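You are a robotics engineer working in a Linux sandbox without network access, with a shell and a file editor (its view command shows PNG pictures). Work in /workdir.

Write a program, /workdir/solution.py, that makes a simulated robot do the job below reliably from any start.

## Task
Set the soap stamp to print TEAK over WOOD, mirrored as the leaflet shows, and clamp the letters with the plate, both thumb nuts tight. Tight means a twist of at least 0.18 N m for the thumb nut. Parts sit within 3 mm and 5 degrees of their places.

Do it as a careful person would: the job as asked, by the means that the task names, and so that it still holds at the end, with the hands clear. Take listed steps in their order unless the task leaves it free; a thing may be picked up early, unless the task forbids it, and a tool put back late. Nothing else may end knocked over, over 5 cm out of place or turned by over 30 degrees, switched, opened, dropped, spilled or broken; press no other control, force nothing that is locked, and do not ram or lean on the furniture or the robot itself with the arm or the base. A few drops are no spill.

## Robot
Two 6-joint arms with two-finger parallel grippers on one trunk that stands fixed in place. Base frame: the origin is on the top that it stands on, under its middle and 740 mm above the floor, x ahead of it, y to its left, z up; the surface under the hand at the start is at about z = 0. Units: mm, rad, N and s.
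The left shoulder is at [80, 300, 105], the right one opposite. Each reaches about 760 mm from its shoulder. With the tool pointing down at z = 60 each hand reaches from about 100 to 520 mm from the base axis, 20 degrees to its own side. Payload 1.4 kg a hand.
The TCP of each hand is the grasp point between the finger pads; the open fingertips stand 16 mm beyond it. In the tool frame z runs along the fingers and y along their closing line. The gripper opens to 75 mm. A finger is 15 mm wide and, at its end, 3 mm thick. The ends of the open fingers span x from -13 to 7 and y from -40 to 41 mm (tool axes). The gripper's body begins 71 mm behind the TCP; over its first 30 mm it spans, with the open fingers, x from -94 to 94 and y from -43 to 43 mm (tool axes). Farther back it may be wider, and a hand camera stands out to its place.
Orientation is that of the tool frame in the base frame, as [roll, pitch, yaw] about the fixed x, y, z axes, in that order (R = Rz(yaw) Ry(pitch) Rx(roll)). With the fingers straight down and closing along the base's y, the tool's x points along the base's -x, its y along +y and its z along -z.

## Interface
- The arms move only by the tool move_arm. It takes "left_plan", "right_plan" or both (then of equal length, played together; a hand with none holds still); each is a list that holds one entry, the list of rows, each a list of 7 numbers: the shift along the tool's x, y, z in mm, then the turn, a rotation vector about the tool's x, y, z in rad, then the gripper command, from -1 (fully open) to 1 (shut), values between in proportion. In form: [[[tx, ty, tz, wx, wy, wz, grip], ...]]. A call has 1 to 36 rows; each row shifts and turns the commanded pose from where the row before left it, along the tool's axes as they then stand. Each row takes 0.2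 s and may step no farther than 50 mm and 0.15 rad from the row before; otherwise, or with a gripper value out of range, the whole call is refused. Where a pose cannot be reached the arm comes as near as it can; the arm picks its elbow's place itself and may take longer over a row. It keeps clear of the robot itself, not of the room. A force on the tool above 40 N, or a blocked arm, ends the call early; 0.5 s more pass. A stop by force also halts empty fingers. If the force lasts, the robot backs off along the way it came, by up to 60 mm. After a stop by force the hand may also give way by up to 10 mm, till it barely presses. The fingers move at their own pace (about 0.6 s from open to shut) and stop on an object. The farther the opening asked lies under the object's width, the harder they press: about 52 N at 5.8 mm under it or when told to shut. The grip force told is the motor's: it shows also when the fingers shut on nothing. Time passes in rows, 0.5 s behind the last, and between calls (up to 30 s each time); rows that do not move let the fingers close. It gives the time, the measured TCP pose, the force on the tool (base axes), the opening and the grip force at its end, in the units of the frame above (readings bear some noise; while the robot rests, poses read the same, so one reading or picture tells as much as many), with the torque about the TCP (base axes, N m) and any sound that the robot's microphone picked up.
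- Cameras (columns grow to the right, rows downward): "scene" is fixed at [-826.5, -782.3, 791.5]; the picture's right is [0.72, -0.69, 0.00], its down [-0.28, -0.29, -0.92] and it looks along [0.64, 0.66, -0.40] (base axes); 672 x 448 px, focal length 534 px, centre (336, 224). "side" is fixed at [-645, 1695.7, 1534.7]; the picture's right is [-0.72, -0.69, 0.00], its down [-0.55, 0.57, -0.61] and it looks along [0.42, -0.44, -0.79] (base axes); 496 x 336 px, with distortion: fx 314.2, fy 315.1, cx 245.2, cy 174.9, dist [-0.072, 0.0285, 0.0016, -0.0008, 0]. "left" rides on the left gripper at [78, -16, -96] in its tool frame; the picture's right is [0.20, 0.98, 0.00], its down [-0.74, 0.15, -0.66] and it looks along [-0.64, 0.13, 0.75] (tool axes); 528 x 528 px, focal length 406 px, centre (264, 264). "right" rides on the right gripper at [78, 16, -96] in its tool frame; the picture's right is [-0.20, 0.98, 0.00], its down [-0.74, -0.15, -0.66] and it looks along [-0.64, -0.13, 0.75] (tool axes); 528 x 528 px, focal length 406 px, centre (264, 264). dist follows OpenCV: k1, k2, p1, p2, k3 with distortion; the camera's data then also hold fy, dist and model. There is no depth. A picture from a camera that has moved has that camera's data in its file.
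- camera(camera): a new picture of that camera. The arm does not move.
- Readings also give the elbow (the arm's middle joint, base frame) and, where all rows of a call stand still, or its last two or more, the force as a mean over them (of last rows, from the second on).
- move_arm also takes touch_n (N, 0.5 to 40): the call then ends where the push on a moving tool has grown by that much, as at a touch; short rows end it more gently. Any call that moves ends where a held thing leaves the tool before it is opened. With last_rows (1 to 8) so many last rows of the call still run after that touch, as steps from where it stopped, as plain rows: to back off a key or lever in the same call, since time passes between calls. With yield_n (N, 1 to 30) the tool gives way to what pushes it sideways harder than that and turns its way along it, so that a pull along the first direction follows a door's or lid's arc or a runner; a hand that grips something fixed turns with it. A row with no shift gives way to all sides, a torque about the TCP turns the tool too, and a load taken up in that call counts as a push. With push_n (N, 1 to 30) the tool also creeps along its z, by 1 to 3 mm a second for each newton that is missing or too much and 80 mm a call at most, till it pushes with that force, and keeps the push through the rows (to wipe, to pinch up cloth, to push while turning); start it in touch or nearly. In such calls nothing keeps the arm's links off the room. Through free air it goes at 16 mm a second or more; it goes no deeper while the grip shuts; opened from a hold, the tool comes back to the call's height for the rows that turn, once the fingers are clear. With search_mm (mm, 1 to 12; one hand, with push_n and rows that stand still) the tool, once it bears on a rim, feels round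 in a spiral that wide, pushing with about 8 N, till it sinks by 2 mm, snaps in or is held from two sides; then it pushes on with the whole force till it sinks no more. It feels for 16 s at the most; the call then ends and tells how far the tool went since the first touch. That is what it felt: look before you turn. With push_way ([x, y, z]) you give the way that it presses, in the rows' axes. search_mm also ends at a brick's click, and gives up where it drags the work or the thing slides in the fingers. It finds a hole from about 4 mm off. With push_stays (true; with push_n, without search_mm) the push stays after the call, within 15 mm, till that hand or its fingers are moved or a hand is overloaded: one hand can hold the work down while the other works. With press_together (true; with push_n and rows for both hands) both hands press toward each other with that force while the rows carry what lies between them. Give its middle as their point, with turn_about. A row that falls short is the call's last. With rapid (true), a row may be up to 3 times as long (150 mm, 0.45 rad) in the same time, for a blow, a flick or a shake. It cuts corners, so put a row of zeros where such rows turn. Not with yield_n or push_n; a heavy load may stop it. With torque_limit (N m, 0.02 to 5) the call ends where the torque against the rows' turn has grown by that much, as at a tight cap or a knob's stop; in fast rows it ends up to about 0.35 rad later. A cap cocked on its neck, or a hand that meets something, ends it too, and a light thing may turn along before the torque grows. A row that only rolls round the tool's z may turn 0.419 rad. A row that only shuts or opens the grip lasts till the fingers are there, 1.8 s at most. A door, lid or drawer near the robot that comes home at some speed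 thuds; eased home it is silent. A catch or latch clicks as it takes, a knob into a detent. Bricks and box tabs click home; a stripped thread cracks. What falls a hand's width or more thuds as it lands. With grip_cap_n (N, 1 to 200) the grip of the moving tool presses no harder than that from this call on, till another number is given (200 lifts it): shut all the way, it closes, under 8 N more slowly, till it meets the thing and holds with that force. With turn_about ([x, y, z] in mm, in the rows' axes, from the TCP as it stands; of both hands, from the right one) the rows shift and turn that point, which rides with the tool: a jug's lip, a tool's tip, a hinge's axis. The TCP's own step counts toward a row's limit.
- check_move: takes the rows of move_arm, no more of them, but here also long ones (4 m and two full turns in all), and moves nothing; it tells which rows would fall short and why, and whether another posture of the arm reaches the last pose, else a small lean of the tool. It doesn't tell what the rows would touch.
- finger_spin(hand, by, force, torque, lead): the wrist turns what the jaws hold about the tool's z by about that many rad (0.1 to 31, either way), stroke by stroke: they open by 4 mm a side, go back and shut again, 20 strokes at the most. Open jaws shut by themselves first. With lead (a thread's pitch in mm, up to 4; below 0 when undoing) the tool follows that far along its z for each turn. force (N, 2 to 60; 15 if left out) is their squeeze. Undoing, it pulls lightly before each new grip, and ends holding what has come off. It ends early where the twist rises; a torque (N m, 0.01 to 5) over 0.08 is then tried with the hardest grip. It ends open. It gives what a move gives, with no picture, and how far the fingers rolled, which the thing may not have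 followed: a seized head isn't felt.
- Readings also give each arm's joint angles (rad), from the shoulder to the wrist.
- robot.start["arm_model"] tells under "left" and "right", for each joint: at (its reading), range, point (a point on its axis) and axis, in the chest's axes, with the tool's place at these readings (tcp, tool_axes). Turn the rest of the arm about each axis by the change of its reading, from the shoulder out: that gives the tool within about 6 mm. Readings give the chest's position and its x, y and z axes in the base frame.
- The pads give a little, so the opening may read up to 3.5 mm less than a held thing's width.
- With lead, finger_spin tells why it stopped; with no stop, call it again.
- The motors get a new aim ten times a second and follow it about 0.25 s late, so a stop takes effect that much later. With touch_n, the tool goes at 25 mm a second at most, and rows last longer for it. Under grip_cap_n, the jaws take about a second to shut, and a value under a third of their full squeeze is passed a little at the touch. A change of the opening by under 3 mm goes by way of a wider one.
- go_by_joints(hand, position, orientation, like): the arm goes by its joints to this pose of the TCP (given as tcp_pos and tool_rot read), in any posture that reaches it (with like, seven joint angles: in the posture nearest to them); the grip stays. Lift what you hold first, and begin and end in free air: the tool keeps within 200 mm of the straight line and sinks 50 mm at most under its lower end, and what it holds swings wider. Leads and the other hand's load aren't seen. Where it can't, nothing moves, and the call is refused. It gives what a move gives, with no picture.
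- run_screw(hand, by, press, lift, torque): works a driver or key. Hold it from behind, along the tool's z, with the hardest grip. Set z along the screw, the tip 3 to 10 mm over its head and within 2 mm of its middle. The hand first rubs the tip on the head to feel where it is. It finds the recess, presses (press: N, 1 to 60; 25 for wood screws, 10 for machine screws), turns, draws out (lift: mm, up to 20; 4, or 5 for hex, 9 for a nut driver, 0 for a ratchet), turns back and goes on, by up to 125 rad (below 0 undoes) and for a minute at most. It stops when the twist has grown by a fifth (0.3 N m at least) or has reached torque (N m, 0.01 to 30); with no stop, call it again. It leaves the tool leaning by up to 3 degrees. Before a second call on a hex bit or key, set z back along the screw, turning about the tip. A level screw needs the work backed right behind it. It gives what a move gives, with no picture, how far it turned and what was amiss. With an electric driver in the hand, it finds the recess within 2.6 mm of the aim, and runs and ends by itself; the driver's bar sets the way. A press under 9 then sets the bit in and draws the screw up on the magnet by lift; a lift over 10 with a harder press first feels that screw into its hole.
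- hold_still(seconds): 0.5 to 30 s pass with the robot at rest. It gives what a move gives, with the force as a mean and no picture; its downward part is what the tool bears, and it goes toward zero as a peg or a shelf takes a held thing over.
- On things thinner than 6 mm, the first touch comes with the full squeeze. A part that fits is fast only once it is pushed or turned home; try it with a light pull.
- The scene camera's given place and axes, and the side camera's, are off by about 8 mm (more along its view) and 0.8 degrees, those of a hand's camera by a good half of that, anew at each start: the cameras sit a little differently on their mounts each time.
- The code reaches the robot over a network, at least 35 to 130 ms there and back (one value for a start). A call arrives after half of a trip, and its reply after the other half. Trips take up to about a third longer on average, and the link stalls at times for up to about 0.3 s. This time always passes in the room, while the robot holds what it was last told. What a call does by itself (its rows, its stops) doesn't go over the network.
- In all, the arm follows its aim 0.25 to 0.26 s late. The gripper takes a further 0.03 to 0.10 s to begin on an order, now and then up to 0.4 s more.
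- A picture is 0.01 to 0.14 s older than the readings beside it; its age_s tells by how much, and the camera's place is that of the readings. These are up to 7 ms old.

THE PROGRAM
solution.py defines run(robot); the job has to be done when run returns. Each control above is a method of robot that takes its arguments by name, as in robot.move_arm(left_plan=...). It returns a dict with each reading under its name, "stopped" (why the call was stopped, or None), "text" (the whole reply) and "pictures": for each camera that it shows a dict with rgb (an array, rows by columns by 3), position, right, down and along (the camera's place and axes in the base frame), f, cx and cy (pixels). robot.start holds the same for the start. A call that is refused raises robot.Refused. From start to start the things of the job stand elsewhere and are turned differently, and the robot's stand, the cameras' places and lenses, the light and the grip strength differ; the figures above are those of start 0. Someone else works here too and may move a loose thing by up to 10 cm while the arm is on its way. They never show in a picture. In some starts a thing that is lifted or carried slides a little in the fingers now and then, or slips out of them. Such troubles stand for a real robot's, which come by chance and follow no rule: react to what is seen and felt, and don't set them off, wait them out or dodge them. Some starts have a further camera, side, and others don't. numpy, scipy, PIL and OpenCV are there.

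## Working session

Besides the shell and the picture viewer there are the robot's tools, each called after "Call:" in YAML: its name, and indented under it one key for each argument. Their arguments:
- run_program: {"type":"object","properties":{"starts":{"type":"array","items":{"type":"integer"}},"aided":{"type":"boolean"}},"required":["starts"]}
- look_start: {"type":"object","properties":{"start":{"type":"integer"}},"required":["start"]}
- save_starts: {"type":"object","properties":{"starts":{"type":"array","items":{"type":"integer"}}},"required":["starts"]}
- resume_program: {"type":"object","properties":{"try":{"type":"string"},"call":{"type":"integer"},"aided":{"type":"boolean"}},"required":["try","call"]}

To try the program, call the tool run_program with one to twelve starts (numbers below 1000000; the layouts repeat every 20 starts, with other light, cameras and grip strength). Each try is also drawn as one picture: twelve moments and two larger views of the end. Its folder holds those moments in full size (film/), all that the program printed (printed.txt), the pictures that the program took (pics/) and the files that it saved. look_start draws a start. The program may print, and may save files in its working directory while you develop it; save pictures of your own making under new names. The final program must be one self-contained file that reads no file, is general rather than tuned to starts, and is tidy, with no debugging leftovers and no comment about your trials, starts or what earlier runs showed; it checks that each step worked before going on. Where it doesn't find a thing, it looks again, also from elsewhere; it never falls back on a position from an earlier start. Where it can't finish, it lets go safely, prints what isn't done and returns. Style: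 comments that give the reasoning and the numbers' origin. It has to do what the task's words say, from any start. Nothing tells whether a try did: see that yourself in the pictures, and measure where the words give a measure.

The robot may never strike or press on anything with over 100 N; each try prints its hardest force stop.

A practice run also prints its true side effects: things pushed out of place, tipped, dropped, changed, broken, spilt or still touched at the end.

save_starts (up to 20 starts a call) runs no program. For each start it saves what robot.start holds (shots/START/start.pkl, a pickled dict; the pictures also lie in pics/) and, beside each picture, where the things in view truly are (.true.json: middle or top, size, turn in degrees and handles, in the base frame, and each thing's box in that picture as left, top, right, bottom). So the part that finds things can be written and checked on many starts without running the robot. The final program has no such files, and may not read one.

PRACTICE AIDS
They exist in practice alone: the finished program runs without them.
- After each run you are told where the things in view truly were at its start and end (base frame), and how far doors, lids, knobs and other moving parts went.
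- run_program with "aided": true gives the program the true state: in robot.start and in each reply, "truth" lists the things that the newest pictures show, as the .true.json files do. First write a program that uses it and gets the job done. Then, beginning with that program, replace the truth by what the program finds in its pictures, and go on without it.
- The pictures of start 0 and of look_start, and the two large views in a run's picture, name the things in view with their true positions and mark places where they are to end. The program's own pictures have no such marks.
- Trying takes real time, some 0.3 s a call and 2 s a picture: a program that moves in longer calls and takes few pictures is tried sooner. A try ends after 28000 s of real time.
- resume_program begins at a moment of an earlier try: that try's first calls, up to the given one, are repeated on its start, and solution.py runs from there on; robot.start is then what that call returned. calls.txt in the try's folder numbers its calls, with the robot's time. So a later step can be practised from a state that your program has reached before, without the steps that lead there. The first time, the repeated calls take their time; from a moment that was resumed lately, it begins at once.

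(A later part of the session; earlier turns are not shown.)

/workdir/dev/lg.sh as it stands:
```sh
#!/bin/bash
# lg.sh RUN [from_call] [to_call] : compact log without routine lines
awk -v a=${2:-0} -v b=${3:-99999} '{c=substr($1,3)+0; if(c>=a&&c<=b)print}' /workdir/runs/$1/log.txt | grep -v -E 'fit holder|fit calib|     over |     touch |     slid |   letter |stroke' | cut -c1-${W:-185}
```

```bash
cd /workdir && cat src/e_finding.py; sed -n 1,161p src/b_shapes.py
```

```text
# ----------------------------------------------------------------------------------------------
# Finding the parts in pictures
# ----------------------------------------------------------------------------------------------

# Halfway between the hue of each material and that of the nearest other one (wood, or the board).
HUE_LIMIT = {"blue": 0.09, "steel": -0.045, "brass": 0.09, "red": 0.11}

# The raised letters as they read on the blocks, that is mirrored: strokes 1.8 mm wide. N, I and L
# lie on the board as well and must not be mistaken for the others.
STROKES = {
    "T": [[(-5.5, 5.5), (5.5, 5.5)], [(0, 5.5), (0, -5.5)]],
    "E": [[(-5, 5.5), (4.3, 5.5), (4.3, -5.5), (-5, -5.5)], [(4.3, 0), (-3, 0)]],
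    "A": [[(-5.3, -5.5), (0, 5.5), (5.3, -5.5)], [(-3, -1.4), (3, -1.4)]],
    "K": [[(4.2, 5.5), (4.2, -5.5)], [(-4.5, 5.5), (3.8, 0), (-4.5, -5.5)]],
    "W": [[(-5.7, 5.5), (-3, -5.5), (0, 2), (3, -5.5), (5.7, 5.5)]],
    "O": [[(-2.3, 5.4), (2.3, 5.4), (5.3, 2.3), (5.3, -2.3), (2.3, -5.4), (-2.3, -5.4), (-5.3, -2.3),
           (-5.3, 2.3), (-2.3, 5.4)]],
    "D": [[(4.2, 5.5), (4.2, -5.5), (-1, -5.5), (-5.2, -2.3), (-5.2, 2.3), (-1, 5.5), (4.2, 5.5)]],
    "N": [[(-4.6, 5.5), (-4.6, -5.5), (4.6, 5.5), (4.6, -5.5)]],
    "I": [[(0, 5.5), (0, -5.5)]],
    "L": [[(3.7, 5.5), (3.7, -5.5), (-4.3, -5.5)]]}
LETTERS = "".join(STROKES)
# A letter counts as read where its votes lead by this much. One good view gives an O a lead of
# about 0.4 over a D, and the other letters over 1.
SURE = 0.4


def resting_turns(*families, spin=0.0):
    return [[turn(yaw * DEG * Z) @ turn(np.array(tip) * DEG) @ turn(spin * Z) for yaw in yaws]
            for tip, yaws in families]


# A block stands, lies on a flat side, or lies on its foot's flange with the head lower; its ends are
# much alike in silhouette, so each way round is tried. A nut lies flat, leans, stands on its rim or
# lies upside down.
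RESTING = {
    BLOCK: resting_turns(((0, 0, 0), range(0, 180, 15)), *itertools.product(
        ((0, 90, 0), (96, 0, 0)), (range(0, 180, 15), range(180, 360, 15)))),
    NUT: resting_turns(((0, 0, 0), [0]), *[((tip, 0, 0), range(0, 360, 30)) for tip in (20, 40, 60)],
                       ((90, 0, 0), range(0, 360, 20)), ((180, 0, 0), [0]), spin=FLAT / 2)}


def evidence_of(shot, colour, view):
    """1 where a pixel has that colour, -1 where it hasn't, 0 where it is covered or washed out."""
    return np.float32(np.clip((shot.channel(colour) - HUE_LIMIT[colour]) / 0.03, glare(shot.rgb) - 1, 1) * view)


def search_flat(shots, shape, height, middle, extent):
    """Likely frames, best first, of the holder or the plate with its top face at that height."""
    cell = 3.0
    steps = np.arange(-extent - 120, extent + 120, cell)
    grid = np.stack([*np.meshgrid(middle[0] + steps, middle[1] + steps), np.full((len(steps),) * 2, height)], -1)
    total = np.zeros(grid.shape[:2], np.float32)
    for shot in shots:
        pixels = np.float32(shot.pixel_of(grid))
        near = np.linalg.norm(grid - shot.camera[:3, 3], axis=-1) < 520
        total += near * cv2.remap(evidence_of(shot, shape.colour, shot.open_view()), pixels[..., 0], pixels[..., 1],
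                                  cv2.INTER_LINEAR)
    total = np.clip(total, -1, 1)
    kernel_grid = np.stack(np.meshgrid(*[np.arange(-40, 41) * cell] * 2), -1)
    half, top = shape.corners.max(0)[:2], shape.corners[:, 2].max()
    found = []
    for yaw in np.arange(0, 180, 4) * DEG:
        outside = (np.abs(kernel_grid @ turn(yaw * Z)[:2, :2]) - half).max(-1)
        kernel = np.float32(np.where(outside < 0, 1, -0.7 * (outside > 3) * (outside < 18)))
        _, score, _, (column, row) = cv2.minMaxLoc(cv2.matchTemplate(total, kernel, cv2.TM_CCORR))
        found.append((score / (outside < 0).sum(), lying_flat(*grid[row + 40, column + 40] - top * Z, yaw)))
    return sorted(found, key=lambda entry: -entry[0])


def read_letter(shot, frame, view):
    """How well each letter, at each quarter turn, matches the block's top face (correlation)."""
    ray = unit(inverse(frame)[:3, 3] - BODY_TOP * Z)
    steps = np.arange(-32, 33) / 4
    face = np.stack([*np.meshgrid(steps, steps), np.full((len(steps),) * 2, BODY_TOP)], -1)
    pixels = np.float32(shot.project(frame, face))
    inner = slice(6, -6)
    scores = np.zeros((len(LETTERS), 4))
    if ray[2] < 0.3 or shot.look_up(view, pixels[inner, inner].reshape(-1, 2)).mean() < 0.97:
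        return scores
    seen = cv2.remap(shot.rgb[..., :2].sum(2), pixels[..., 0], pixels[..., 1], cv2.INTER_LINEAR)
    seen = np.log(np.minimum(seen, np.float32(np.percentile(seen[inner, inner], 85))) + 20)     # without glints
    # A raised stroke hides a strip of the face behind it, and a far one is blurred.
    hidden = -ray[:2] / ray[2] * (LETTER_TOP - 0.3 - BODY_TOP)
    blur = 4 * frame[2, 3] / shot.focal * 0.9
    for (index, letter), quarter in itertools.product(enumerate(LETTERS), range(4)):
        drawn = np.full(seen.shape, 255, np.uint8)
        for stroke, share in itertools.product(STROKES[letter], np.linspace(0, 1, 2 + int(norm(hidden)))):
            corners = np.array(stroke) @ turn(quarter * np.pi / 2 * Z)[:2, :2].T + share * hidden
            cv2.polylines(drawn, [np.int32((corners * 4 + 32) * 16)], False, 0, 6, shift=4)
        drawn = cv2.GaussianBlur(np.float32(drawn), (0, 0), blur)[inner, inner]
        scores[index, quarter] = cv2.matchTemplate(seen, drawn, cv2.TM_CCOEFF_NORMED).max()
    return np.clip(scores, 0, 0.95)


def collar_side(shot, frame, view):
    """A nut's frame, turned over if the picture has the grey collar on the wheel's other face."""
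    over = frame @ turn_about((COLLAR_HEIGHT + NUT_HEIGHT) / 2 * Z, np.pi * X)
    facing = unit(inverse(frame)[:3, 3] - NUT.middle)[2]
    plain, collared = (frame, over) if facing > 0 else (over, frame)
    on_wheel = view & (cv2.erode(shot.paint(shot.blank(), frame, NUT.solids), np.ones((3, 3), np.uint8)) > 0)
    rings = [shot.project(collared, ring) for ring in (circle(0.7 * COLLAR_RADIUS, 0), circle(12, COLLAR_HEIGHT))]
    collar, wheel = (shot.look_up(shot.channel("red"), ring[shot.look_up(on_wheel, ring)]) for ring in rings)
    if abs(facing) < 0.3 or min(len(collar), len(wheel)) < 6 or np.median(wheel) < HUE_LIMIT["red"]:
        return frame
    return collared if np.median(collar) < 0.3 * np.median(wheel) else plain


class Sighting:
    """A part as one picture shows it. Its frame is in the base frame."""

    def __init__(self, shot, shape, fit, view):
        frame = collar_side(shot, fit.frame, view) if shape is NUT else fit.frame
        # A tilt that is within the error of a fit is taken for such an error.
        self.shape, self.share, self.frame = shape, fit.share, shape.levelled(shot.camera @ frame, 2.2)
        self.middle = apply(self.frame, shape.middle)
        self.distance = norm(self.middle - shot.camera[:3, 3])
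        self.in_view = shot.look_up(view, shot.project(fit.frame, shape.edges[:, :3])).mean()
        self.votes, self.merit = np.zeros((len(LETTERS), 4)), fit.share
        if shape is BLOCK:
            scores = read_letter(shot, fit.frame, view)
            # Log-likelihoods. Far, slanting and badly fitted faces are misread, so they count less.
            steepness = unit(inverse(fit.frame)[:3, 3] - BODY_TOP * Z)[2]
            self.votes = -np.log(1 - scores ** 2) * (
                ramp(steepness, 0.35, 0.7) * ramp(self.distance, 420, 270) * ramp(fit.share, 0.35, 0.7))
            # A letter's top points along the foot, which is plain to see on a lying block.
            self.votes[:, 1::2] *= self.frame[2, 2] > 0.9
            crosswise = scores[:, 1::2].max() > max(0.6, scores[:, ::2].max() + 0.08)
            self.merit += 0.25 * max(0, scores[:, ::2].max() - 0.5) - 0.3 * crosswise
        self.worth = (max(self.merit, 0) * self.in_view) ** 2 / self.distance


def sight(shot, shape, frame, view, leaning=False):
    """Fits a part near this frame. Unless it leans, its height and tilt are known better than its place."""
    height, tilt = (4, 0.2) if leaning or shape.leans(frame) else (2.5, 0.03)
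    sightings = []
    # The flanges hardly show in a silhouette, so a standing block is tried both ways.
    for guess in [frame] + [spun(frame, np.pi / 2)] * int(shape is BLOCK and frame[2, 2] > 0.9):
        to_base = np.kron(np.eye(2), guess[:3, :3])
        trust = to_base.T @ weights(5, 5, height, tilt, tilt, 0.15) @ to_base
        guess = shot.seen_from_here(guess)
        fit = fit_shape(shot, shape, guess, trust, 8 if guess[2, 3] > 200 else 14, view,
                        restarts=6 if frame[2, 2] < 0.9 else 2)
        sightings.append(Sighting(shot, shape, fit, view))
    best = max(sightings, key=lambda sighting: sighting.merit)
    best.votes[:, ::2] += 3 * (best.share - min(s.share for s in sightings)) * ramp(best.distance, 420, 270)
    return best


def find_plate(shot, view, expected):
    """The plate, at an expected frame or wherever else the picture shows it; None if it doesn't."""
    def guesses():
        yield from ((frame, 0.06) for frame in expected)
        # It lies low, on its rests or on the board, or else askew on the letters.
        for height, tilt in ((RESTS_TOP, 0.06), (45, 0.2)):
            score, frame = search_flat([shot], PLATE, height, shot.point_at(shot.centre + (0, -100), height), 200)[0]
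            if score > 0.2:
                yield frame, tilt

    for frame, tilt in guesses():
        trust = weights(8, 8, 80 * tilt, tilt, 0.7 * tilt, 0.06)
        fit = fit_shape(shot, PLATE, shot.seen_from_here(frame), trust, 25, view, restarts=8)
        dbg("fit", "plate", shot, PLATE, fit, shot.seen_from_here(frame))  #DBG
        if fit.share > 0.6 and fit.matched > 40:
            return Sighting(shot, PLATE, fit, view)
    return None


def silhouette_matches(shot, shape, evidence, pixel, ground_at):
    """For each way of resting, the frame whose silhouette covers most of the colour near this pixel."""
    # Near an edge, the part may be on the one level or on the other.
    grounds = {ground_at(shot.point_at(pixel, height) + aside) for height in (4, 20, 36)
               for aside in 6 * np.array([X, -X, Y, -Y])}
    scale = min(1.0, 1.2 * apply(inverse(shot.camera), shot.point_at(pixel, max(grounds) + 12))[2] / shot.focal)
    to_patch = np.c_[scale * np.eye(2), 60 - scale * pixel]
    patch = cv2.warpAffine(evidence, to_patch, (120, 120))
    # A block's dark letter, and a nut's collar and highlight, are parts of them.
    patch = cv2.morphologyEx(patch, cv2.MORPH_CLOSE, np.ones((5, 5) if shape is BLOCK else (15, 15), np.uint8))
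    if shape is NUT:        # only the dark bore tells which way it leans
        red = np.log(cv2.warpAffine(shot.rgb[..., 0], to_patch, (120, 120), borderValue=255) + 10)
        square = np.ones((11, 11), np.uint8)
        patch[(cv2.erode(patch, square) > 0) & (cv2.morphologyEx(red, cv2.MORPH_BLACKHAT, square) > 0.4)] = -1
    results = []
    for ground, family in itertools.product(grounds, RESTING[shape]):
        tried = []
        for rotation in family:
            height = ground - ((shape.corners - shape.middle) @ rotation[2]).min()
            frame = pose(shot.point_at(pixel, height) - rotation @ shape.middle, rotation)
            drawn = np.zeros((76, 76), np.float32)
            parts = [(solid, 1) for solid in shape.solids]
            facing = unit(apply(inverse(frame), shot.camera[:3, 3]))[2]
            if abs(facing) > 0.3 and shape is NUT:
                parts.append((circle(BORE / 2, NUT_HEIGHT * (facing > 0)), -2))
            elif facing > 0.3:      # seen from aside, a block's face is too dark to show its hue
                parts.append((shape.solids[1][4:], 0.2 + 0.8 * ramp(facing * rotation[2, 2], 0.7, 0.9)))
            for solid, value in parts:
                corners = (shot.project(shot.seen_from_here(frame), solid) - pixel) * scale + 38
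                cv2.fillConvexPoly(drawn, cv2.convexHull(np.int32(corners * 16)), value, shift=4)
            _, score, _, place = cv2.minMaxLoc(cv2.matchTemplate(patch, drawn, cv2.TM_CCORR))
            moved = shot.point_at(pixel + (np.array(place) - 22) / scale, height) - shot.point_at(pixel, height)
            tried.append((score, score / max(np.abs(drawn).sum(), 1), shifted(frame, moved)))
        results.append(max(tried, key=lambda entry: entry[0]))
    return sorted(results, key=lambda entry: -entry[0])


def likeliest(shot, shape, view, matches):
    """The best sighting from these matches, if any. Most parts stand, and few lean on something."""
    best, best_odds = None, 0
    for leaning, (score, filled, frame) in itertools.product((False, True), matches):
        good = best is not None and best.share > 0.7
        if filled < 0.25 or score < (0.8 if good else 0.65) * matches[0][0] or leaning and (good or frame[2, 2] > 0.98):
            continue
        sighting = sight(shot, shape, frame, view, leaning)
        odds = score / matches[0][0] + sighting.merit + 0.1 * (sighting.frame[2, 2] > 0.98) - 0.15 * leaning
        if sighting.share > 0.35 and odds > best_odds:
            best, best_odds = sighting, odds
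    return best


def find_parts(shot, shape, view, ground_at):
    """All blocks, or all nuts, that the picture shows within 420 mm.

    From under 30 degrees above the ground, a standing block can't be told from one that lies farther off.
    """
    evidence = evidence_of(shot, shape.colour, view)
    sightings = []
    for _ in range(14):
        depth = cv2.distanceTransform(np.uint8(cv2.GaussianBlur(evidence, (0, 0), 1) > 0.3), cv2.DIST_L2, 3)
        _, radius, _, pixel = cv2.minMaxLoc(depth)
        if radius < 3:
            break
        pixel = np.array(pixel, float)
        distance = norm(shot.point_at(pixel, BOARD_TOP + 12) - shot.camera[:3, 3])
        done = cv2.circle(shot.blank(), tuple(pixel.astype(int)), int(radius + 3), 1, -1)
        if distance < min(420, 2 * (shot.camera[2, 3] - BOARD_TOP - 12)) and radius * distance / shot.focal > 2.5:
            sighting = likeliest(shot, shape, view, silhouette_matches(shot, shape, evidence, pixel, ground_at))
            if sighting is not None:
                sightings.append(sighting)
                done |= shot.cover([(shot.seen_from_here(sighting.frame), shape)], 5)
        evidence[done > 0] = np.minimum(evidence[done > 0], 0)
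    return sightings


# ----------------------------------------------------------------------------------------------
# The parts. All sizes were measured in hand-camera pictures.
# The holder's frame lies in the middle of its top face: x to the reader's right, y towards the
# leaflet. A block's frame lies in the middle of its sole, y towards the top of its letter. The
# frames of the plate and of a nut lie in the middle of the underside.
# ----------------------------------------------------------------------------------------------

BOARD_TOP, BOARD_SIZE, BOARD_Y = 9.0, (850.0, 300.0), -30.0
HOLDER_TOP, HOLDER_SIZE = 24.2, (184.0, 72.0, 15.2)
POCKET_SIZE, POCKET_DEPTH, PITCH, ROW_Y = (15.8, 20.8), 7.0, 18.0, 17.0
STUD_X, STUD_TOP = 74.0, 15.0
BODY, BODY_TOP, FOOT, FOOT_TOP, LETTER_SIZE, LETTER_TOP = 15.0, 32.0, 20.0, 7.0, 12.0, 34.5
ROUNDING = 0.6          # by so much their rounded edges make blocks and plate look slimmer
PLATE_SIZE, WINDOW_SIZE, HOLE = (180.0, 58.0, 5.0), (71.8, 16.6), 7.3
PLATE_SEAT = 1.0        # the plate lies on the blocks' feet
RESTS_X, RESTS_Y, RESTS_TOP = 54.0, -115.0, 19.0
NUT_RADIUS, NUT_HEIGHT, COLLAR_RADIUS, COLLAR_HEIGHT, BORE = 14.0, 16.0, 8.0, 5.0, 6.0
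FLAT, NUT_WIDTH = 30 * DEG, 27.0        # a nut's wheel has twelve flats
NUT_OPENING = 36.0      # the fingers pass round the wheel, and clear of the letters
TIGHT = 0.35            # N m: twice what is asked, since torques are only reckoned from the motors
THREAD = 1.0            # mm a turn: the studs are M6
NUT_TURNS = 6 * 2 * np.pi               # a nut slips 3 mm onto its stud, and is then 6 mm over the plate
LEAFLET_Y, LEAFLET_WIDTH, LEAFLET_HEIGHT, LEAFLET_LEAN = 138.0, 420.0, 265.0, 28 * DEG
WALL_Y = 335.0

# Mirrored, each word runs from right to left, and the first word lies in the far row. This is
# also the order of the leaflet's steps.
SLOTS = [(letter, (1.5 - place) * PITCH, row * ROW_Y)
         for word, row in (("TEAK", 1), ("WOOD", -1)) for place, letter in enumerate(word)]

OUTLINE, RIM = range(2)             # kinds of edge: convex, or round an opening


def rectangle(x, y, width, depth):
    return [(x + i * width / 2, y + j * depth / 2) for i, j in ((-1, -1), (1, -1), (1, 1), (-1, 1))]


def polygon(x, y, radius, corners):
    angles = np.arange(corners) * 2 * np.pi / corners
    return np.c_[x + radius * np.cos(angles), y + radius * np.sin(angles)]


def circle(radius, z):
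    return np.c_[polygon(0, 0, radius, 24), np.full(24, z)]


def prism_corners(outline, low, high):
    return np.array([(*corner, z) for z in (low, high) for corner in outline])


class Shape:
    """A part made of upright prisms, with points along its edges for matching it to pictures.

    Extras are further prisms of it, whose own edges don't show clearly.
    """

    def __init__(self, colour, prisms, openings=(), step=2.0, extras=()):
        self.colour = colour
        self.solids = [prism_corners(*prism) for prism in prisms]
        self.bulk = self.solids + [prism_corners(*prism) for prism in extras]
        self.planes = [np.unique(ConvexHull(solid).equations.round(5), axis=0) for solid in self.bulk]
        self.corners = np.vstack(self.bulk)
        self.middle = (self.corners.min(0) + self.corners.max(0)) / 2
        # It rests on those faces of its hull over which its middle lies.
        hull = np.unique(ConvexHull(self.corners).equations.round(5), axis=0)
        feet = self.middle - hull[:, :3] * (hull @ np.r_[self.middle, 1])[:, None]
        self.ups = -hull[(feet @ hull[:, :3].T + hull[:, 3] < 0.01).all(1), :3]
        rows = []
        for outline, low, high in prisms:
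            rows += self._ring(outline, high, Z, OUTLINE, step) + self._ring(outline, low, -Z, OUTLINE, step)
            normals = self._normals(outline)
            for i, corner in enumerate(outline):
                rows += self._line((*corner, low), (*corner, high), normals[i - 1], normals[i], OUTLINE, step)
        for outline, z in openings:
            rows += self._ring(outline, z, Z, RIM, step)
        self.edges = np.array(rows)
        # Where one prism stands on another, the edges between them are no part of the outline.
        below = self.edges[:, :3] + 0.2 * self.edges[:, 6:9] - 0.2 * self.edges[:, 9:12]
        self.edges = self.edges[~self.contains(below) | (self.edges[:, 12] == RIM)]

    @staticmethod
    def _normals(outline):
        along = unit(np.roll(outline, -1, 0) - np.array(outline))
        return np.c_[along[:, 1], -along[:, 0], np.zeros(len(along))]

    def _ring(self, outline, z, face, kind, step):
        walls = self._normals(outline) * (-1 if kind == RIM else 1)
        return [row for i, wall in enumerate(walls) for row in self._line(
            (*outline[i], z), (*outline[(i + 1) % len(walls)], z), face, wall, kind, step)]

    @staticmethod
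    def _line(start, end, face, other_face, kind, step):
        """Rows of point, direction, the normals of both faces and kind; none right at a corner."""
        start, end = np.array(start, float), np.array(end, float)
        length = norm(end - start)
        count, spare = max(1, round(length / step)), min(0.6, 0.2 * length)
        places = spare + (np.arange(count) + 0.5) / count * (length - 2 * spare)
        return [np.r_[start + unit(end - start) * place, unit(end - start), face, other_face, kind]
                for place in places]

    def levelled(self, frame, within=np.inf):
        """The frame turned to the nearest way of resting, unless that moves a corner by more than so many mm."""
        axis = np.cross(frame[:3, :3] @ self.ups[(self.ups @ frame[2, :3]).argmax()], Z)
        level = turn_about(apply(frame, self.middle), unit(axis) * np.arcsin(norm(axis))) @ frame
        return level if np.abs(apply(level, self.corners) - apply(frame, self.corners)).max() < within else frame

    def grounded(self, frame):
        return shifted(frame, -apply(frame, self.corners)[:, 2].min() * Z)

    def resting(self, up):
        """The frame in which it rests over the origin with this side up."""
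        return self.grounded(pose(rotation=turn(unit(np.cross(up, Z)) * np.arccos(up[2]))) @ pose(-self.middle))

    def leans(self, frame):
        return (self.ups @ frame[2, :3]).max() < np.cos(DEG)

    def contains(self, points):
        return np.any([(points @ p[:, :3].T + p[:, 3] < 0).all(1) for p in self.planes], axis=0)

    def meets(self, eye, points, beyond=False):
        """Whether the rays from the eye enter the part before these points (or at all)."""
        hit = np.zeros(len(points), bool)
        for planes in self.planes:
            start = planes[:, :3] @ eye + planes[:, 3] + 0.05
            rate = (points - eye) @ planes[:, :3].T
            crossing = -start / np.where(np.abs(rate) < 1e-9, 1e-9, rate)
            enters = np.where(rate < 0, crossing, 0).max(1)
            leaves = np.where(rate >= 0, crossing, np.inf).min(1)
            hit |= (enters < leaves) & (beyond | (enters < 0.997))
        return hit


def holder_shape():
    length, depth, height = HOLDER_SIZE
    shape = Shape("blue", [(rectangle(0, 0, length, depth), -height, 0)],
                  [(rectangle(x, y, *POCKET_SIZE), 0) for _, x, y in SLOTS], step=3.5)
    # Wooden stops hide the middle of each side up to 8.5 mm under the top face.
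    edges = shape.edges
    behind_stop = (edges[:, 8] < -0.5) & ((np.abs(edges[:, 0]) < 54) | (np.abs(edges[:, 1]) < 23))
    edges[behind_stop, :3] += 0.5 * edges[behind_stop, 9:12] + (height - 8.5) * Z
    return shape


def plate_shape():
    length, depth, height = PLATE_SIZE
    openings = [(outline, height) for side in (-1, 1) for outline in (
        rectangle(0, side * ROW_Y, *WINDOW_SIZE), polygon(side * STUD_X, 0, HOLE / 2, 12))]
    return Shape("steel", [(rectangle(0, 0, length - ROUNDING, depth - ROUNDING), 0, height)], openings, step=3.0)


HOLDER = holder_shape()
PLATE = plate_shape()
BLOCK = Shape("brass", [(rectangle(0, 0, BODY - ROUNDING, FOOT - ROUNDING), 0.2, FOOT_TOP),
                        (rectangle(0, 0, BODY - ROUNDING, BODY - ROUNDING), FOOT_TOP, BODY_TOP)], step=1.6,
              extras=[(rectangle(0, 0, LETTER_SIZE, LETTER_SIZE), BODY_TOP + 0.2, LETTER_TOP)])
# A nut is a red wheel on a steel collar, which the wheel hides from above.
NUT = Shape("red", [(polygon(0, 0, NUT_RADIUS, 12), COLLAR_HEIGHT, NUT_HEIGHT)],
            [(polygon(0, 0, BORE / 2, 12), NUT_HEIGHT)], step=2.4,
            extras=[(polygon(0, 0, COLLAR_RADIUS, 8), 0, COLLAR_HEIGHT - 0.2)])
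```

```bash
cd /workdir && W=150 dev/lg.sh 030_start165 253 275 | grep -E "letter|FORCED|SETB" ; W=150 dev/lg.sh 030_start165 400 410 | grep -E "letter|FORCED|SETB"; echo; W=150 dev/lg.sh 030_start171 160 185 | grep -E "letter|FORCED|SETB|holder"; echo;  W=170 dev/lg.sh 030_start170 206 280 | grep -vE "fit hold" | head -40; python3 - <<'E'
import glob,cv2,numpy as np
def pics(r): return sorted(glob.glob(f'runs/{r}/pics/*.png'))
sel=[('030_start165',[80,81,-3,-2]),('030_start171',[59,60,93,94]),('030_start167',[78,79,80,81]),('030_start170',[66,67,68,79])]
rows=[]
for r,ii in sel:
    p=pics(r);row=[]
    for i in ii:
        im=cv2.resize(cv2.imread(p[i]),(380,380),interpolation=cv2.INTER_AREA);cv2.putText(im,f'{r[-3:]}:{i}',(3,14),0,.5,(0,255,255),2);row.append(im)
    rows.append(np.hstack(row))
cv2.imwrite('pics/m.png',np.vstack(rows))
E
```

```text
[c253 p76 t534] FORCED TOPPLE O [-3.  7.  0.]
[c405 p121 t904] STATE letters at call 405

[c162 p55 t341] FORCED TOPPLE A [-5.  2.  0.]

[c208 p62 t425] FORCED DROP O [18. 19. 25.]
[c210 p62 t427] SETBACK forced drop
[c227 p68 t477] PLAN brass O 0.50 w5.6 [ 554. -325.   28.] yaw 83 tilt 0 | true  o  d=[-0.7 -2.2  2.2] yaw -96.0 tilt 0
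[c227 p68 t477]      right relay 28.0 1.2 [0. 0. 0.] grip [ 0.   4.5 35.2] z [-0.   -0.28 -0.96] joints [-1. 47. 56. 60. 92.  5.] cpu 60
[c230 p69 t486]   take O 0.49 w5.4 [ 1.04  0.51 -0.37] [-0.   -0.   -0.38] | true  o  d=[-1.1 -1.1  1.8] yaw -96.0 tilt 0
[c232 p70 t488]   take O 0.57 w5.2 [ 0.63 -0.24 -2.53] [-0.  -0.  -1.5] | true  o  d=[-0.4 -1.6 -0.4] yaw -96.0 tilt 0
[c234 p70 t491]   grip w 14.3 miss [-0.6  -0.7   0.74] [ 0.02 -0.22  0.09] f [0.8 1.  1.8]
[c239 p72 t501]   down at [315. -62.  44.] dz -1.54 f [ 0.5 -0.1 10.9]
[c242 p72 t504] PLAN brass O 0.57 w2.0 [319. -61.  26.] yaw 120 tilt 0 | true  o  d=[-0.3  0.7  0.4] yaw -58.0 tilt 0
[c242 p72 t504]      right direct 28.0 1.2 [0. 0. 0.] grip [-1.5  0.  36. ] z [ 0.  0. -1.] joints [ 37.  18. 102.  59.  90.  96.] cpu 61
[c244 p73 t509]   take O 0.84 w5.0 [-0.52  0.11 -1.05] [-0.   -0.   -1.17] | true  o  d=[-0.1  0.2 -0.7] yaw -58.0 tilt 0
[c246 p74 t512]   take O 0.80 w4.8 [-1.25  1.22 -3.16] [-0.   -0.   -1.07] | true  o  d=[-0.7 -1.  -2.8] yaw -58.0 tilt 0
[c248 p74 t516]   grip w 13.3 miss [ 0.27 -0.33  0.3 ] [-0.09 -0.09 -0.21] f [-0.7 -1.1 -0.5]
[c254 p76 t528] SETBACK something is in its way
[c258 p77 t540]   down at [322. -61.  44.] dz -2.37 f [-1.3 -1.8  5.7]
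[c261 p77 t544] PLAN brass O 0.80 w2.0 [319. -61.  26.] yaw 150 tilt 0 | true  o  d=[-1.6  0.8  0.4] yaw -30.0 tilt 0
[c261 p77 t544]      right direct 28.0 1.2 [0. 0. 0.] grip [-1.5  0.  36. ] z [ 0.  0. -1.] joints [38. 23. 95. 61. 90. 66.] cpu 64
[c263 p78 t546]   take O 1.25 w5.1 [-0.29 -0.15 -0.43] [-0.   -0.   -2.47] | true  o  d=[-1.3  0.8 -0.1] yaw -30.0 tilt 0
[c265 p79 t549]   take O 1.01 w4.8 [-1.74  0.95 -3.57] [-0.  -0.  -0.9] | true  o  d=[-0.5 -0.9 -3.2] yaw -30.0 tilt 0
[c267 p79 t552]   grip w 13.3 miss [ 0.09  0.65 -0.44] [-0.08 -0.14 -0.28] f [0.1 0.7 1.1]
[c273 p81 t564]   LAG right [1.34 0.01 6.27] [0.79 0.6  0.09] [-4.2  0.   8.7]
[c273 p81 t564] SETBACK something is in its way
[c276 p82 t574]   down at [321. -59.  43.] dz -3.11 f [1.4 0.4 7.2]
[c279 p82 t578] PLAN brass O 1.01 w2.0 [319. -61.  26.] yaw -180 tilt 0 | true  o  d=[0.8 0.7 0.4] yaw 0.0 tilt 0
[c279 p82 t578]      right direct 28.0 1.2 [0. 0. 0.] grip [-1.5  0.  36. ] z [ 0.  0. -1.] joints [40. 27. 89. 63. 90. 38.] cpu 66
```

View /workdir/pics/m.png

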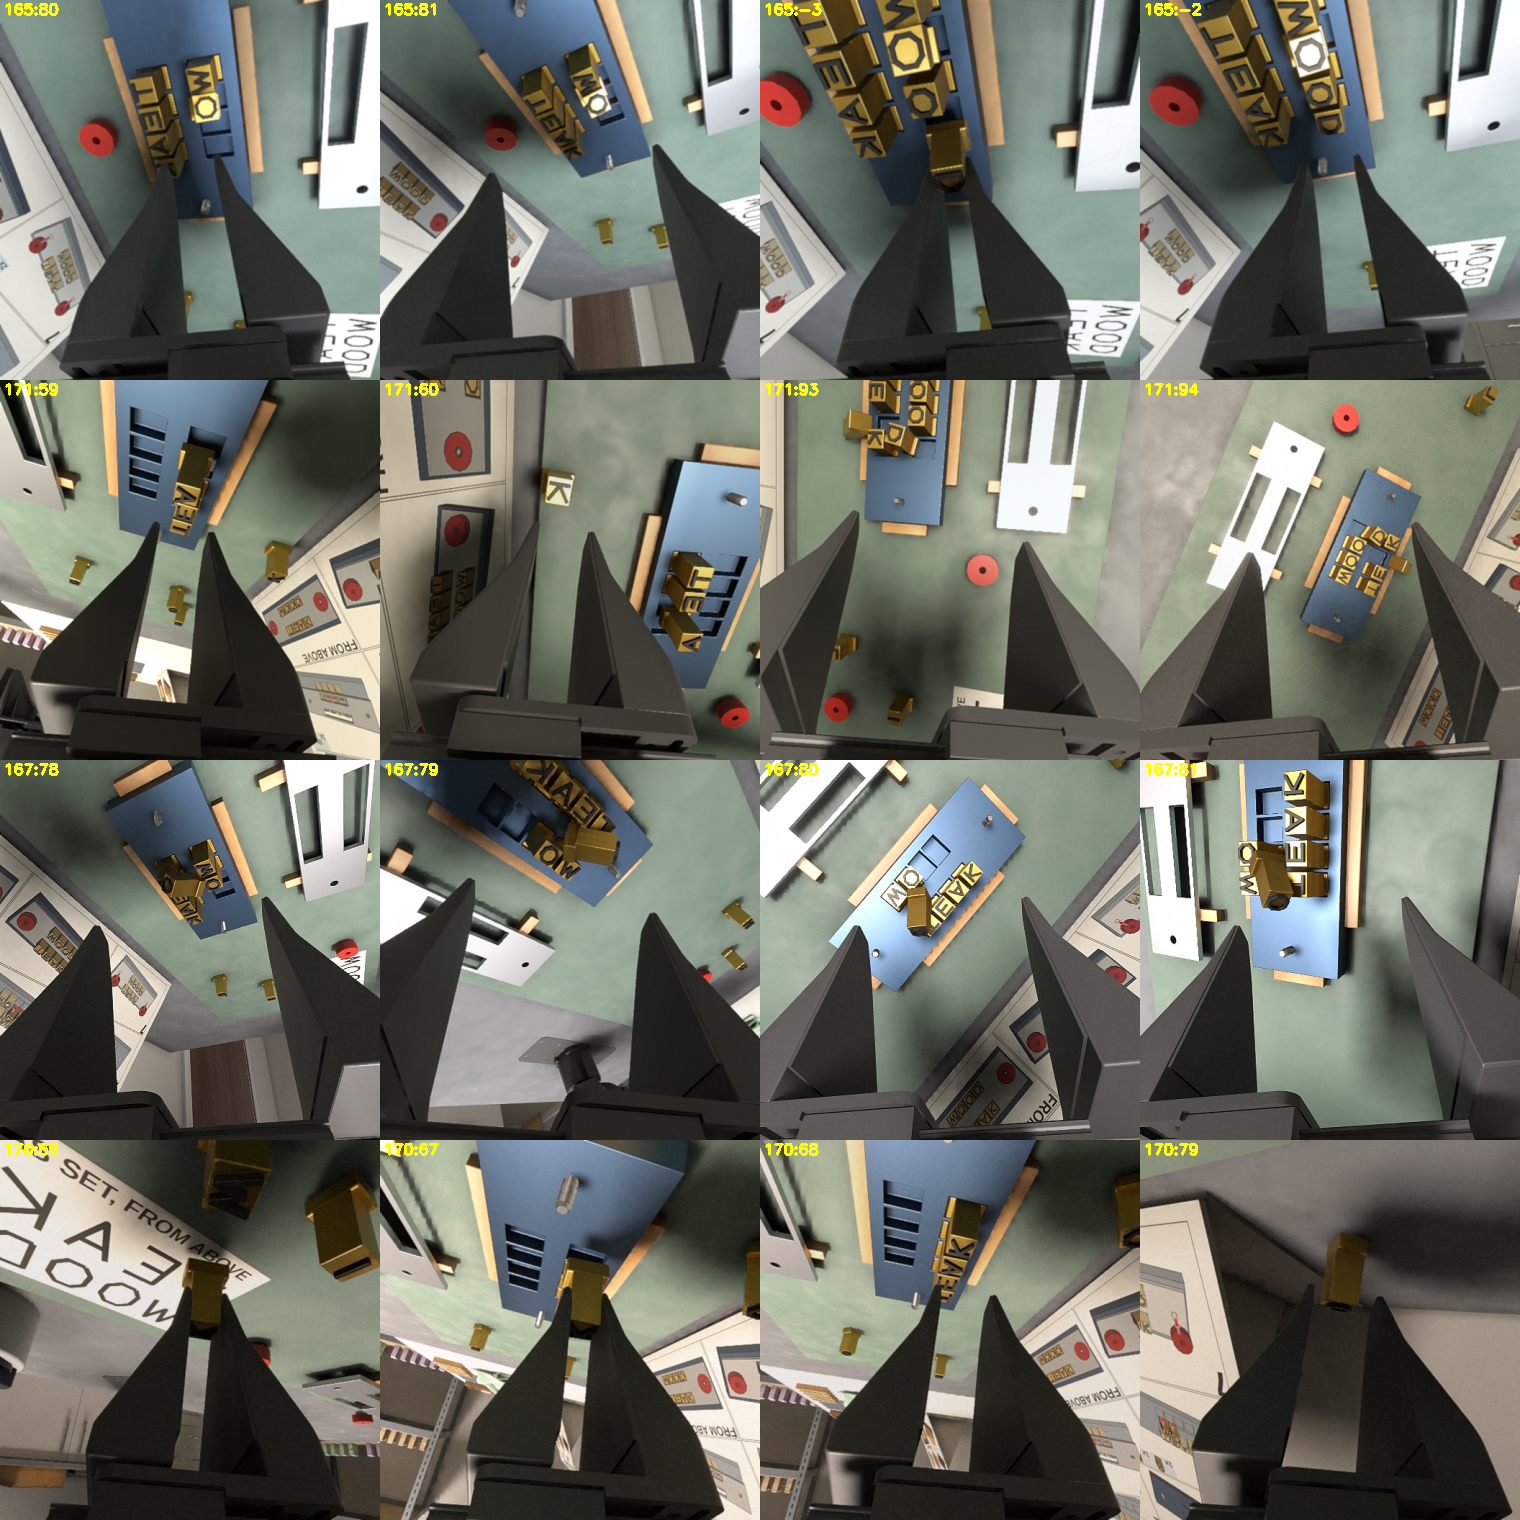

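```bash
cd /workdir && grep -E "letter|FORCED|SETB|holder" runs/030_start165/log.txt | awk -F'[c ]' '$2>=250' | cut -c1-130 | head -50; echo; grep -E "letter|FORCED|SETB|holder" runs/030_start171/log.txt | awk -F'[c ]' '$2>=160 && $2<200' | cut -c1-130; cat dev/hook.py | head -120
```

```text
[c253 p76 t534]   fit holder 0.80 70 [1.47 0.8  0.98] [-0.82 -0.27 -0.24]
[c253 p76 t534] FORCED TOPPLE O [-3.  7.  0.]
[c259 p77 t541]   fit holder 0.84 71 [ 0.38 -0.34 -1.38] [-0.13  0.2   0.37]
[c262 p78 t545]   fit holder 0.85 104 [ 0.87  0.35 -0.01] [-0.38  0.09 -0.03]
[c262 p78 t545]    letter O 0.73 0.75
[c272 p82 t560]   fit holder 0.62 54 [-1.56  2.31 -1.95] [-0.18 -0.21 -0.31]
[c285 p83 t584]   fit holder 0.86 57 [ 0.8  -0.49  0.43] [0.09 0.02 0.06]
[c285 p83 t584]    letter O 0.78 0.78
[c295 p87 t604]   fit holder 0.65 57 [0.9  0.08 0.97] [-0.22 -0.21 -0.24]
[c296 p87 t606] FORCED DROP D [ 24. -14.  32.]
[c298 p87 t608] SETBACK forced drop
[c310 p92 t652] SETBACK there is no room for the fingers
[c329 p99 t732] SETBACK it lies otherwise than it seemed to
[c331 p100 t742] SETBACK no hand can take it
[c391 p120 t879]   fit holder 0.57 50 [1.03 1.25 1.02] [-0.25  0.09 -0.18]
[c405 p121 t904]   fit holder 0.84 51 [0.81 0.98 0.03] [-0.31  0.56  0.01]
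[c405 p121 t904]    letter D 0.77 0.77
[c405 p121 t904] STATE letters at call 405
[c408 p122 t909]   fit holder 0.84 83 [1.12 0.44 0.88] [-0.04 -0.23 -0.32]
[c408 p122 t909]    letter T 0.94 0.94
[c408 p122 t909]    letter E 0.85 0.85
[c408 p122 t909]    letter A 0.91 0.91
[c408 p122 t909]    letter K 0.91 0.91
[c408 p122 t909]    letter W 0.89 0.89
[c408 p122 t909]    letter O 0.79 0.81
[c408 p122 t909]    letter O 0.9 0.9
[c408 p122 t909]    letter D 0.89 0.89

[c162 p55 t341]   fit holder 0.99 147 [-1.22 -0.53  0.21] [0.3  0.07 0.07]
[c162 p55 t341] FORCED TOPPLE A [-5.  2.  0.]
[c168 p56 t347]   fit holder 0.99 149 [-1.37  0.09  0.35] [0.11 0.02 0.08]
[c168 p56 t347]    letter A 0.76 0.76
[c178 p60 t366]   fit holder 0.80 112 [-0.08 -1.    0.3 ] [ 0.03 -0.33  0.13]
[c192 p61 t391]   fit holder 0.91 102 [-0.32  0.22  0.14] [ 0.28 -0.13 -0.03]
[c195 p62 t396]   fit holder 0.96 119 [0.38 0.6  0.17] [ 0.05 -0.04 -0.27]
[c195 p62 t396]    letter K 0.91 0.91
# ---- development hook (never in the final program) ----
import pickle,time,sys,traceback,os
np.set_printoptions(precision=2,suppress=True,linewidth=200)
_L=dict(calls=0,pics=0,t=0,truth={},n=0,t0=time.time());_out=None;MAXPICS=330
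def P(*a):
    print('[c%d p%d t%.0f]'%(_L['calls'],_L['pics'],_L['t']),*[round(x,2) if isinstance(x,float) else x for x in a],file=_out,flush=True)
class Spy:
    def __init__(s,r): s.r=r;s.start=r.start;s.Refused=r.Refused;s.see(r.start)
    def see(s,o):
        _L['t']=o.get('time',_L['t'])
        _L['now']=o.get('truth') or []
        if o.get('truth'):
            names={t['name'] for t in o['truth']}
            for t in o['truth']:
                k=[k for k,v in _L['truth'].items() if v['name']==t['name'] and (t['name'] not in('thumb nut','letter o block') or norm(np.subtract(v['centre'],t['centre']))<20)]
                _L['truth'][k[0] if k else len(_L['truth'])]=t
    def __getattr__(s,n):
        def f(**k):
            if _L['pics']>MAXPICS: raise SystemExit('budget')
            o=getattr(s.r,n)(**k);_L['calls']+=1;_L['pics']+=len(o.get('pictures') or {});s.see(o)
            extra=[l for l in o['text'].split('\n') if not l.startswith(('time:','left_','right_','chest')) and l.strip() and 'joints allow' not in l]
            extra=[l for l in extra if 'changed by as much' not in l];st=o.get('stopped');st=None if st and 'changed by as much' in st else st
            if n!='camera' and (st or extra): P(n,'stop:',st,'|',' / '.join(extra)[:420])
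            return o
        return f
def _gauge():
    h=[t for t in _L['truth'].values() if t['name']=='type holder']
    if not h or 'bench' not in _L: return np.eye(4)
    return lying_flat(*h[0]['centre'][:2],HOLDER_TOP,h[0]['yaw']*DEG)@inverse(_L['bench'].holder)
def _near(thing):
    key='block' if thing.shape is BLOCK else 'nut' if thing.shape is NUT else 'plate'
    c=[t for t in _L['truth'].values() if key in t['name']]
    if not c: return ''
    m=apply(_gauge(),thing.middle)
    t=min(c,key=lambda t:norm(m-t['centre']));return f"| true {t['name'][6:9]} d={np.round(m-t['centre'],1)} yaw {t['yaw']} tilt {t['tilt']}"
_SH={'brass':BLOCK,'red':NUT,'steel':PLATE}
def _save(j,tag):
    def th(t): return {**t.__dict__,'shape':t.shape.colour}
    S=dict(arms=[{**{k:v for k,v in a.__dict__.items() if k not in('robot','bench')},'open_shot':a.open_shot.__dict__,'held':a.held and th(a.held)} for a in j.arms],
           bench={**j.bench.__dict__,'things':[th(t) for t in j.bench.things]},truth=_L['truth'])
    pickle.dump(S,open(f'state_{tag}.pkl','wb'));P('STATE',tag,'at call',_L['calls'])
def _load(robot,path):
    S=pickle.load(open(path,'rb'));j=Job(robot)
    def th(d):
        t=Thing(_SH[d['shape']],d['frame']);t.__dict__.update({**d,'shape':t.shape});return t
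    j.bench.__dict__.update({**S['bench'],'things':[th(d) for d in S['bench']['things']]});j.bench.set_holder(j.bench.holder)
    for a,d in zip(j.arms,S['arms']):
        s=Shot.__new__(Shot);s.__dict__.update(d['open_shot']);a.__dict__.update({**d,'open_shot':s,'held':d['held'] and th(d['held'])})
    _L['bench']=j.bench;_L['truth']=S['truth'];return j
def _th(t): return f"{t.shape.colour} {t.letter} {t.lead:.2f} w{t.worth*1e3:.1f} {t.middle.round()} yaw {yaw_of(t.frame)/DEG:.0f} tilt {np.arccos(np.clip(t.frame[2,2],-1,1))/DEG:.0f} {_near(t)}"
def _draw(tag,shot,shape,frame,text):
    k=2;im=cv2.resize(np.clip(shot.rgb[:,:,::-1],0,255).astype('u1'),None,fx=k,fy=k,interpolation=cv2.INTER_CUBIC)
    m=match_edges(shot,shape,frame,shot.blank()==0,2,True)
    if m is not None:
        u=shot.project(frame,m[0]);res=((m[1]-u)*m[2]).sum(1)
        for p,e in zip(u,res): cv2.circle(im,tuple(np.round(((p+.5)*k-.5)*16).astype(int)),18,(0,255,0) if abs(e)<.9 else (0,0,255),-1,cv2.LINE_AA,4)
    im=im[::-1,::-1].copy();cv2.putText(im,f"p{_L['pics']} {tag} {text}",(4,30),0,1,(0,255,255),2)
    _L['n']+=1;cv2.imwrite(f"o{_L['pics']:03d}_{tag}.jpg",im,[cv2.IMWRITE_JPEG_QUALITY,80])
def dbg(what,*a):
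    if what=='note': P(*a)
    elif what=='fit':
        tag,shot,shape,fit=a[:4];d=difference(a[4],fit.frame) if len(a)>4 else np.zeros(6)
        P('  fit',tag,'%.2f'%fit.share,fit.matched,d[:3],d[3:]/DEG);_draw(tag,shot,shape,fit.frame,'%.2f'%fit.share)
    elif what=='calib':
        j,m=a
        if len(j.holder_views)%10==0: P('calib rms %.2f'%np.sqrt((m**2).mean()),j.bench.holder[:2,3],yaw_of(j.bench.holder)/DEG,*[np.r_[x.errors[:6]/DEG,x.errors[12:15],x.errors[15:]/DEG].round(1) for x in j.arms]);_L['bench']=j.bench
    elif what=='state': _save(*a)
    elif what=='survey':
        for t in a[0].bench.things: P(' ',_th(t))
    elif what=='plan':
        t,p=a;P('PLAN',_th(t))
        if p: T=t.frame@p[1]@p.approach.skew;P('    ',p[0].side,'direct' if p.direct else 'relay',p.approach.opening,p.approach.room,(turn_vector(p.approach.skew)/DEG).round(),'grip',p[1][:3,3].round(1),'z',p[1][:3,2].round(2),'joints',(p[0].joints_for(T)/DEG).round(),'cpu %.0f'%time.process_time())
    elif what=='take': P('  take',a[0].letter,'%.2f w%.1f'%(a[0].lead,a[0].worth*1e3),a[1][:3],a[1][3:]/DEG,_near(a[0]))
    elif what=='lag':
        arm,lag,r=a;_LAG.append((_L['calls'],arm.side,arm.aim.copy(),lag,bool(r['stopped']),arm.held is not None,arm.force.copy()))
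        if norm(lag[:3])>6: P('  LAG',arm.side,arm.aim[:3,:3]@lag[:3],lag[3:]/DEG,arm.force)
    elif what=='grip': P('  grip w',a[0].width,'miss',a[1][:3],a[1][3:]/DEG,'f',a[0].force)
    elif what=='stuck':
        arm,holder=a;shot=arm.shoot();_draw('stuck',shot,HOLDER,shot.seen_from_here(holder),'')
    elif what=='down': P('  down at',a[1][:3,3].round(),'dz',a[0].tool[2,3]-a[1][2,3],'f',a[0].force)
_run=run;_LAG=[];_META=[]
_shoot=Arm.shoot
def _sh(s):
    o=_shoot(s);_META.append(dict(call=_L['calls'],pic=_L['pics'],side=s.side,opening=o.opening,camera=o.camera,hand=s.hand,white=s.white,holder=s.bench.holder,grip=s.grip if s.held else None,held=s.held and s.held.shape.colour,
        things=[(t.shape.colour,t.frame,t.letter,t.in_place) for t in s.bench.things],truth=list(_L['truth'].values()),now=_L['now']));return o
Arm.shoot=_sh
def run(robot):
    global _out
    _out=open('log.txt','w')
    try: _run(Spy(robot))
    except BaseException: P(traceback.format_exc());print(traceback.format_exc().strip().split(chr(10))[-1][:150])
    pickle.dump((_LAG,_META),open('meta.pkl','wb'))
    P('END real %.0f cpu %.0f'%(time.time()-_L['t0'],time.process_time()))
```

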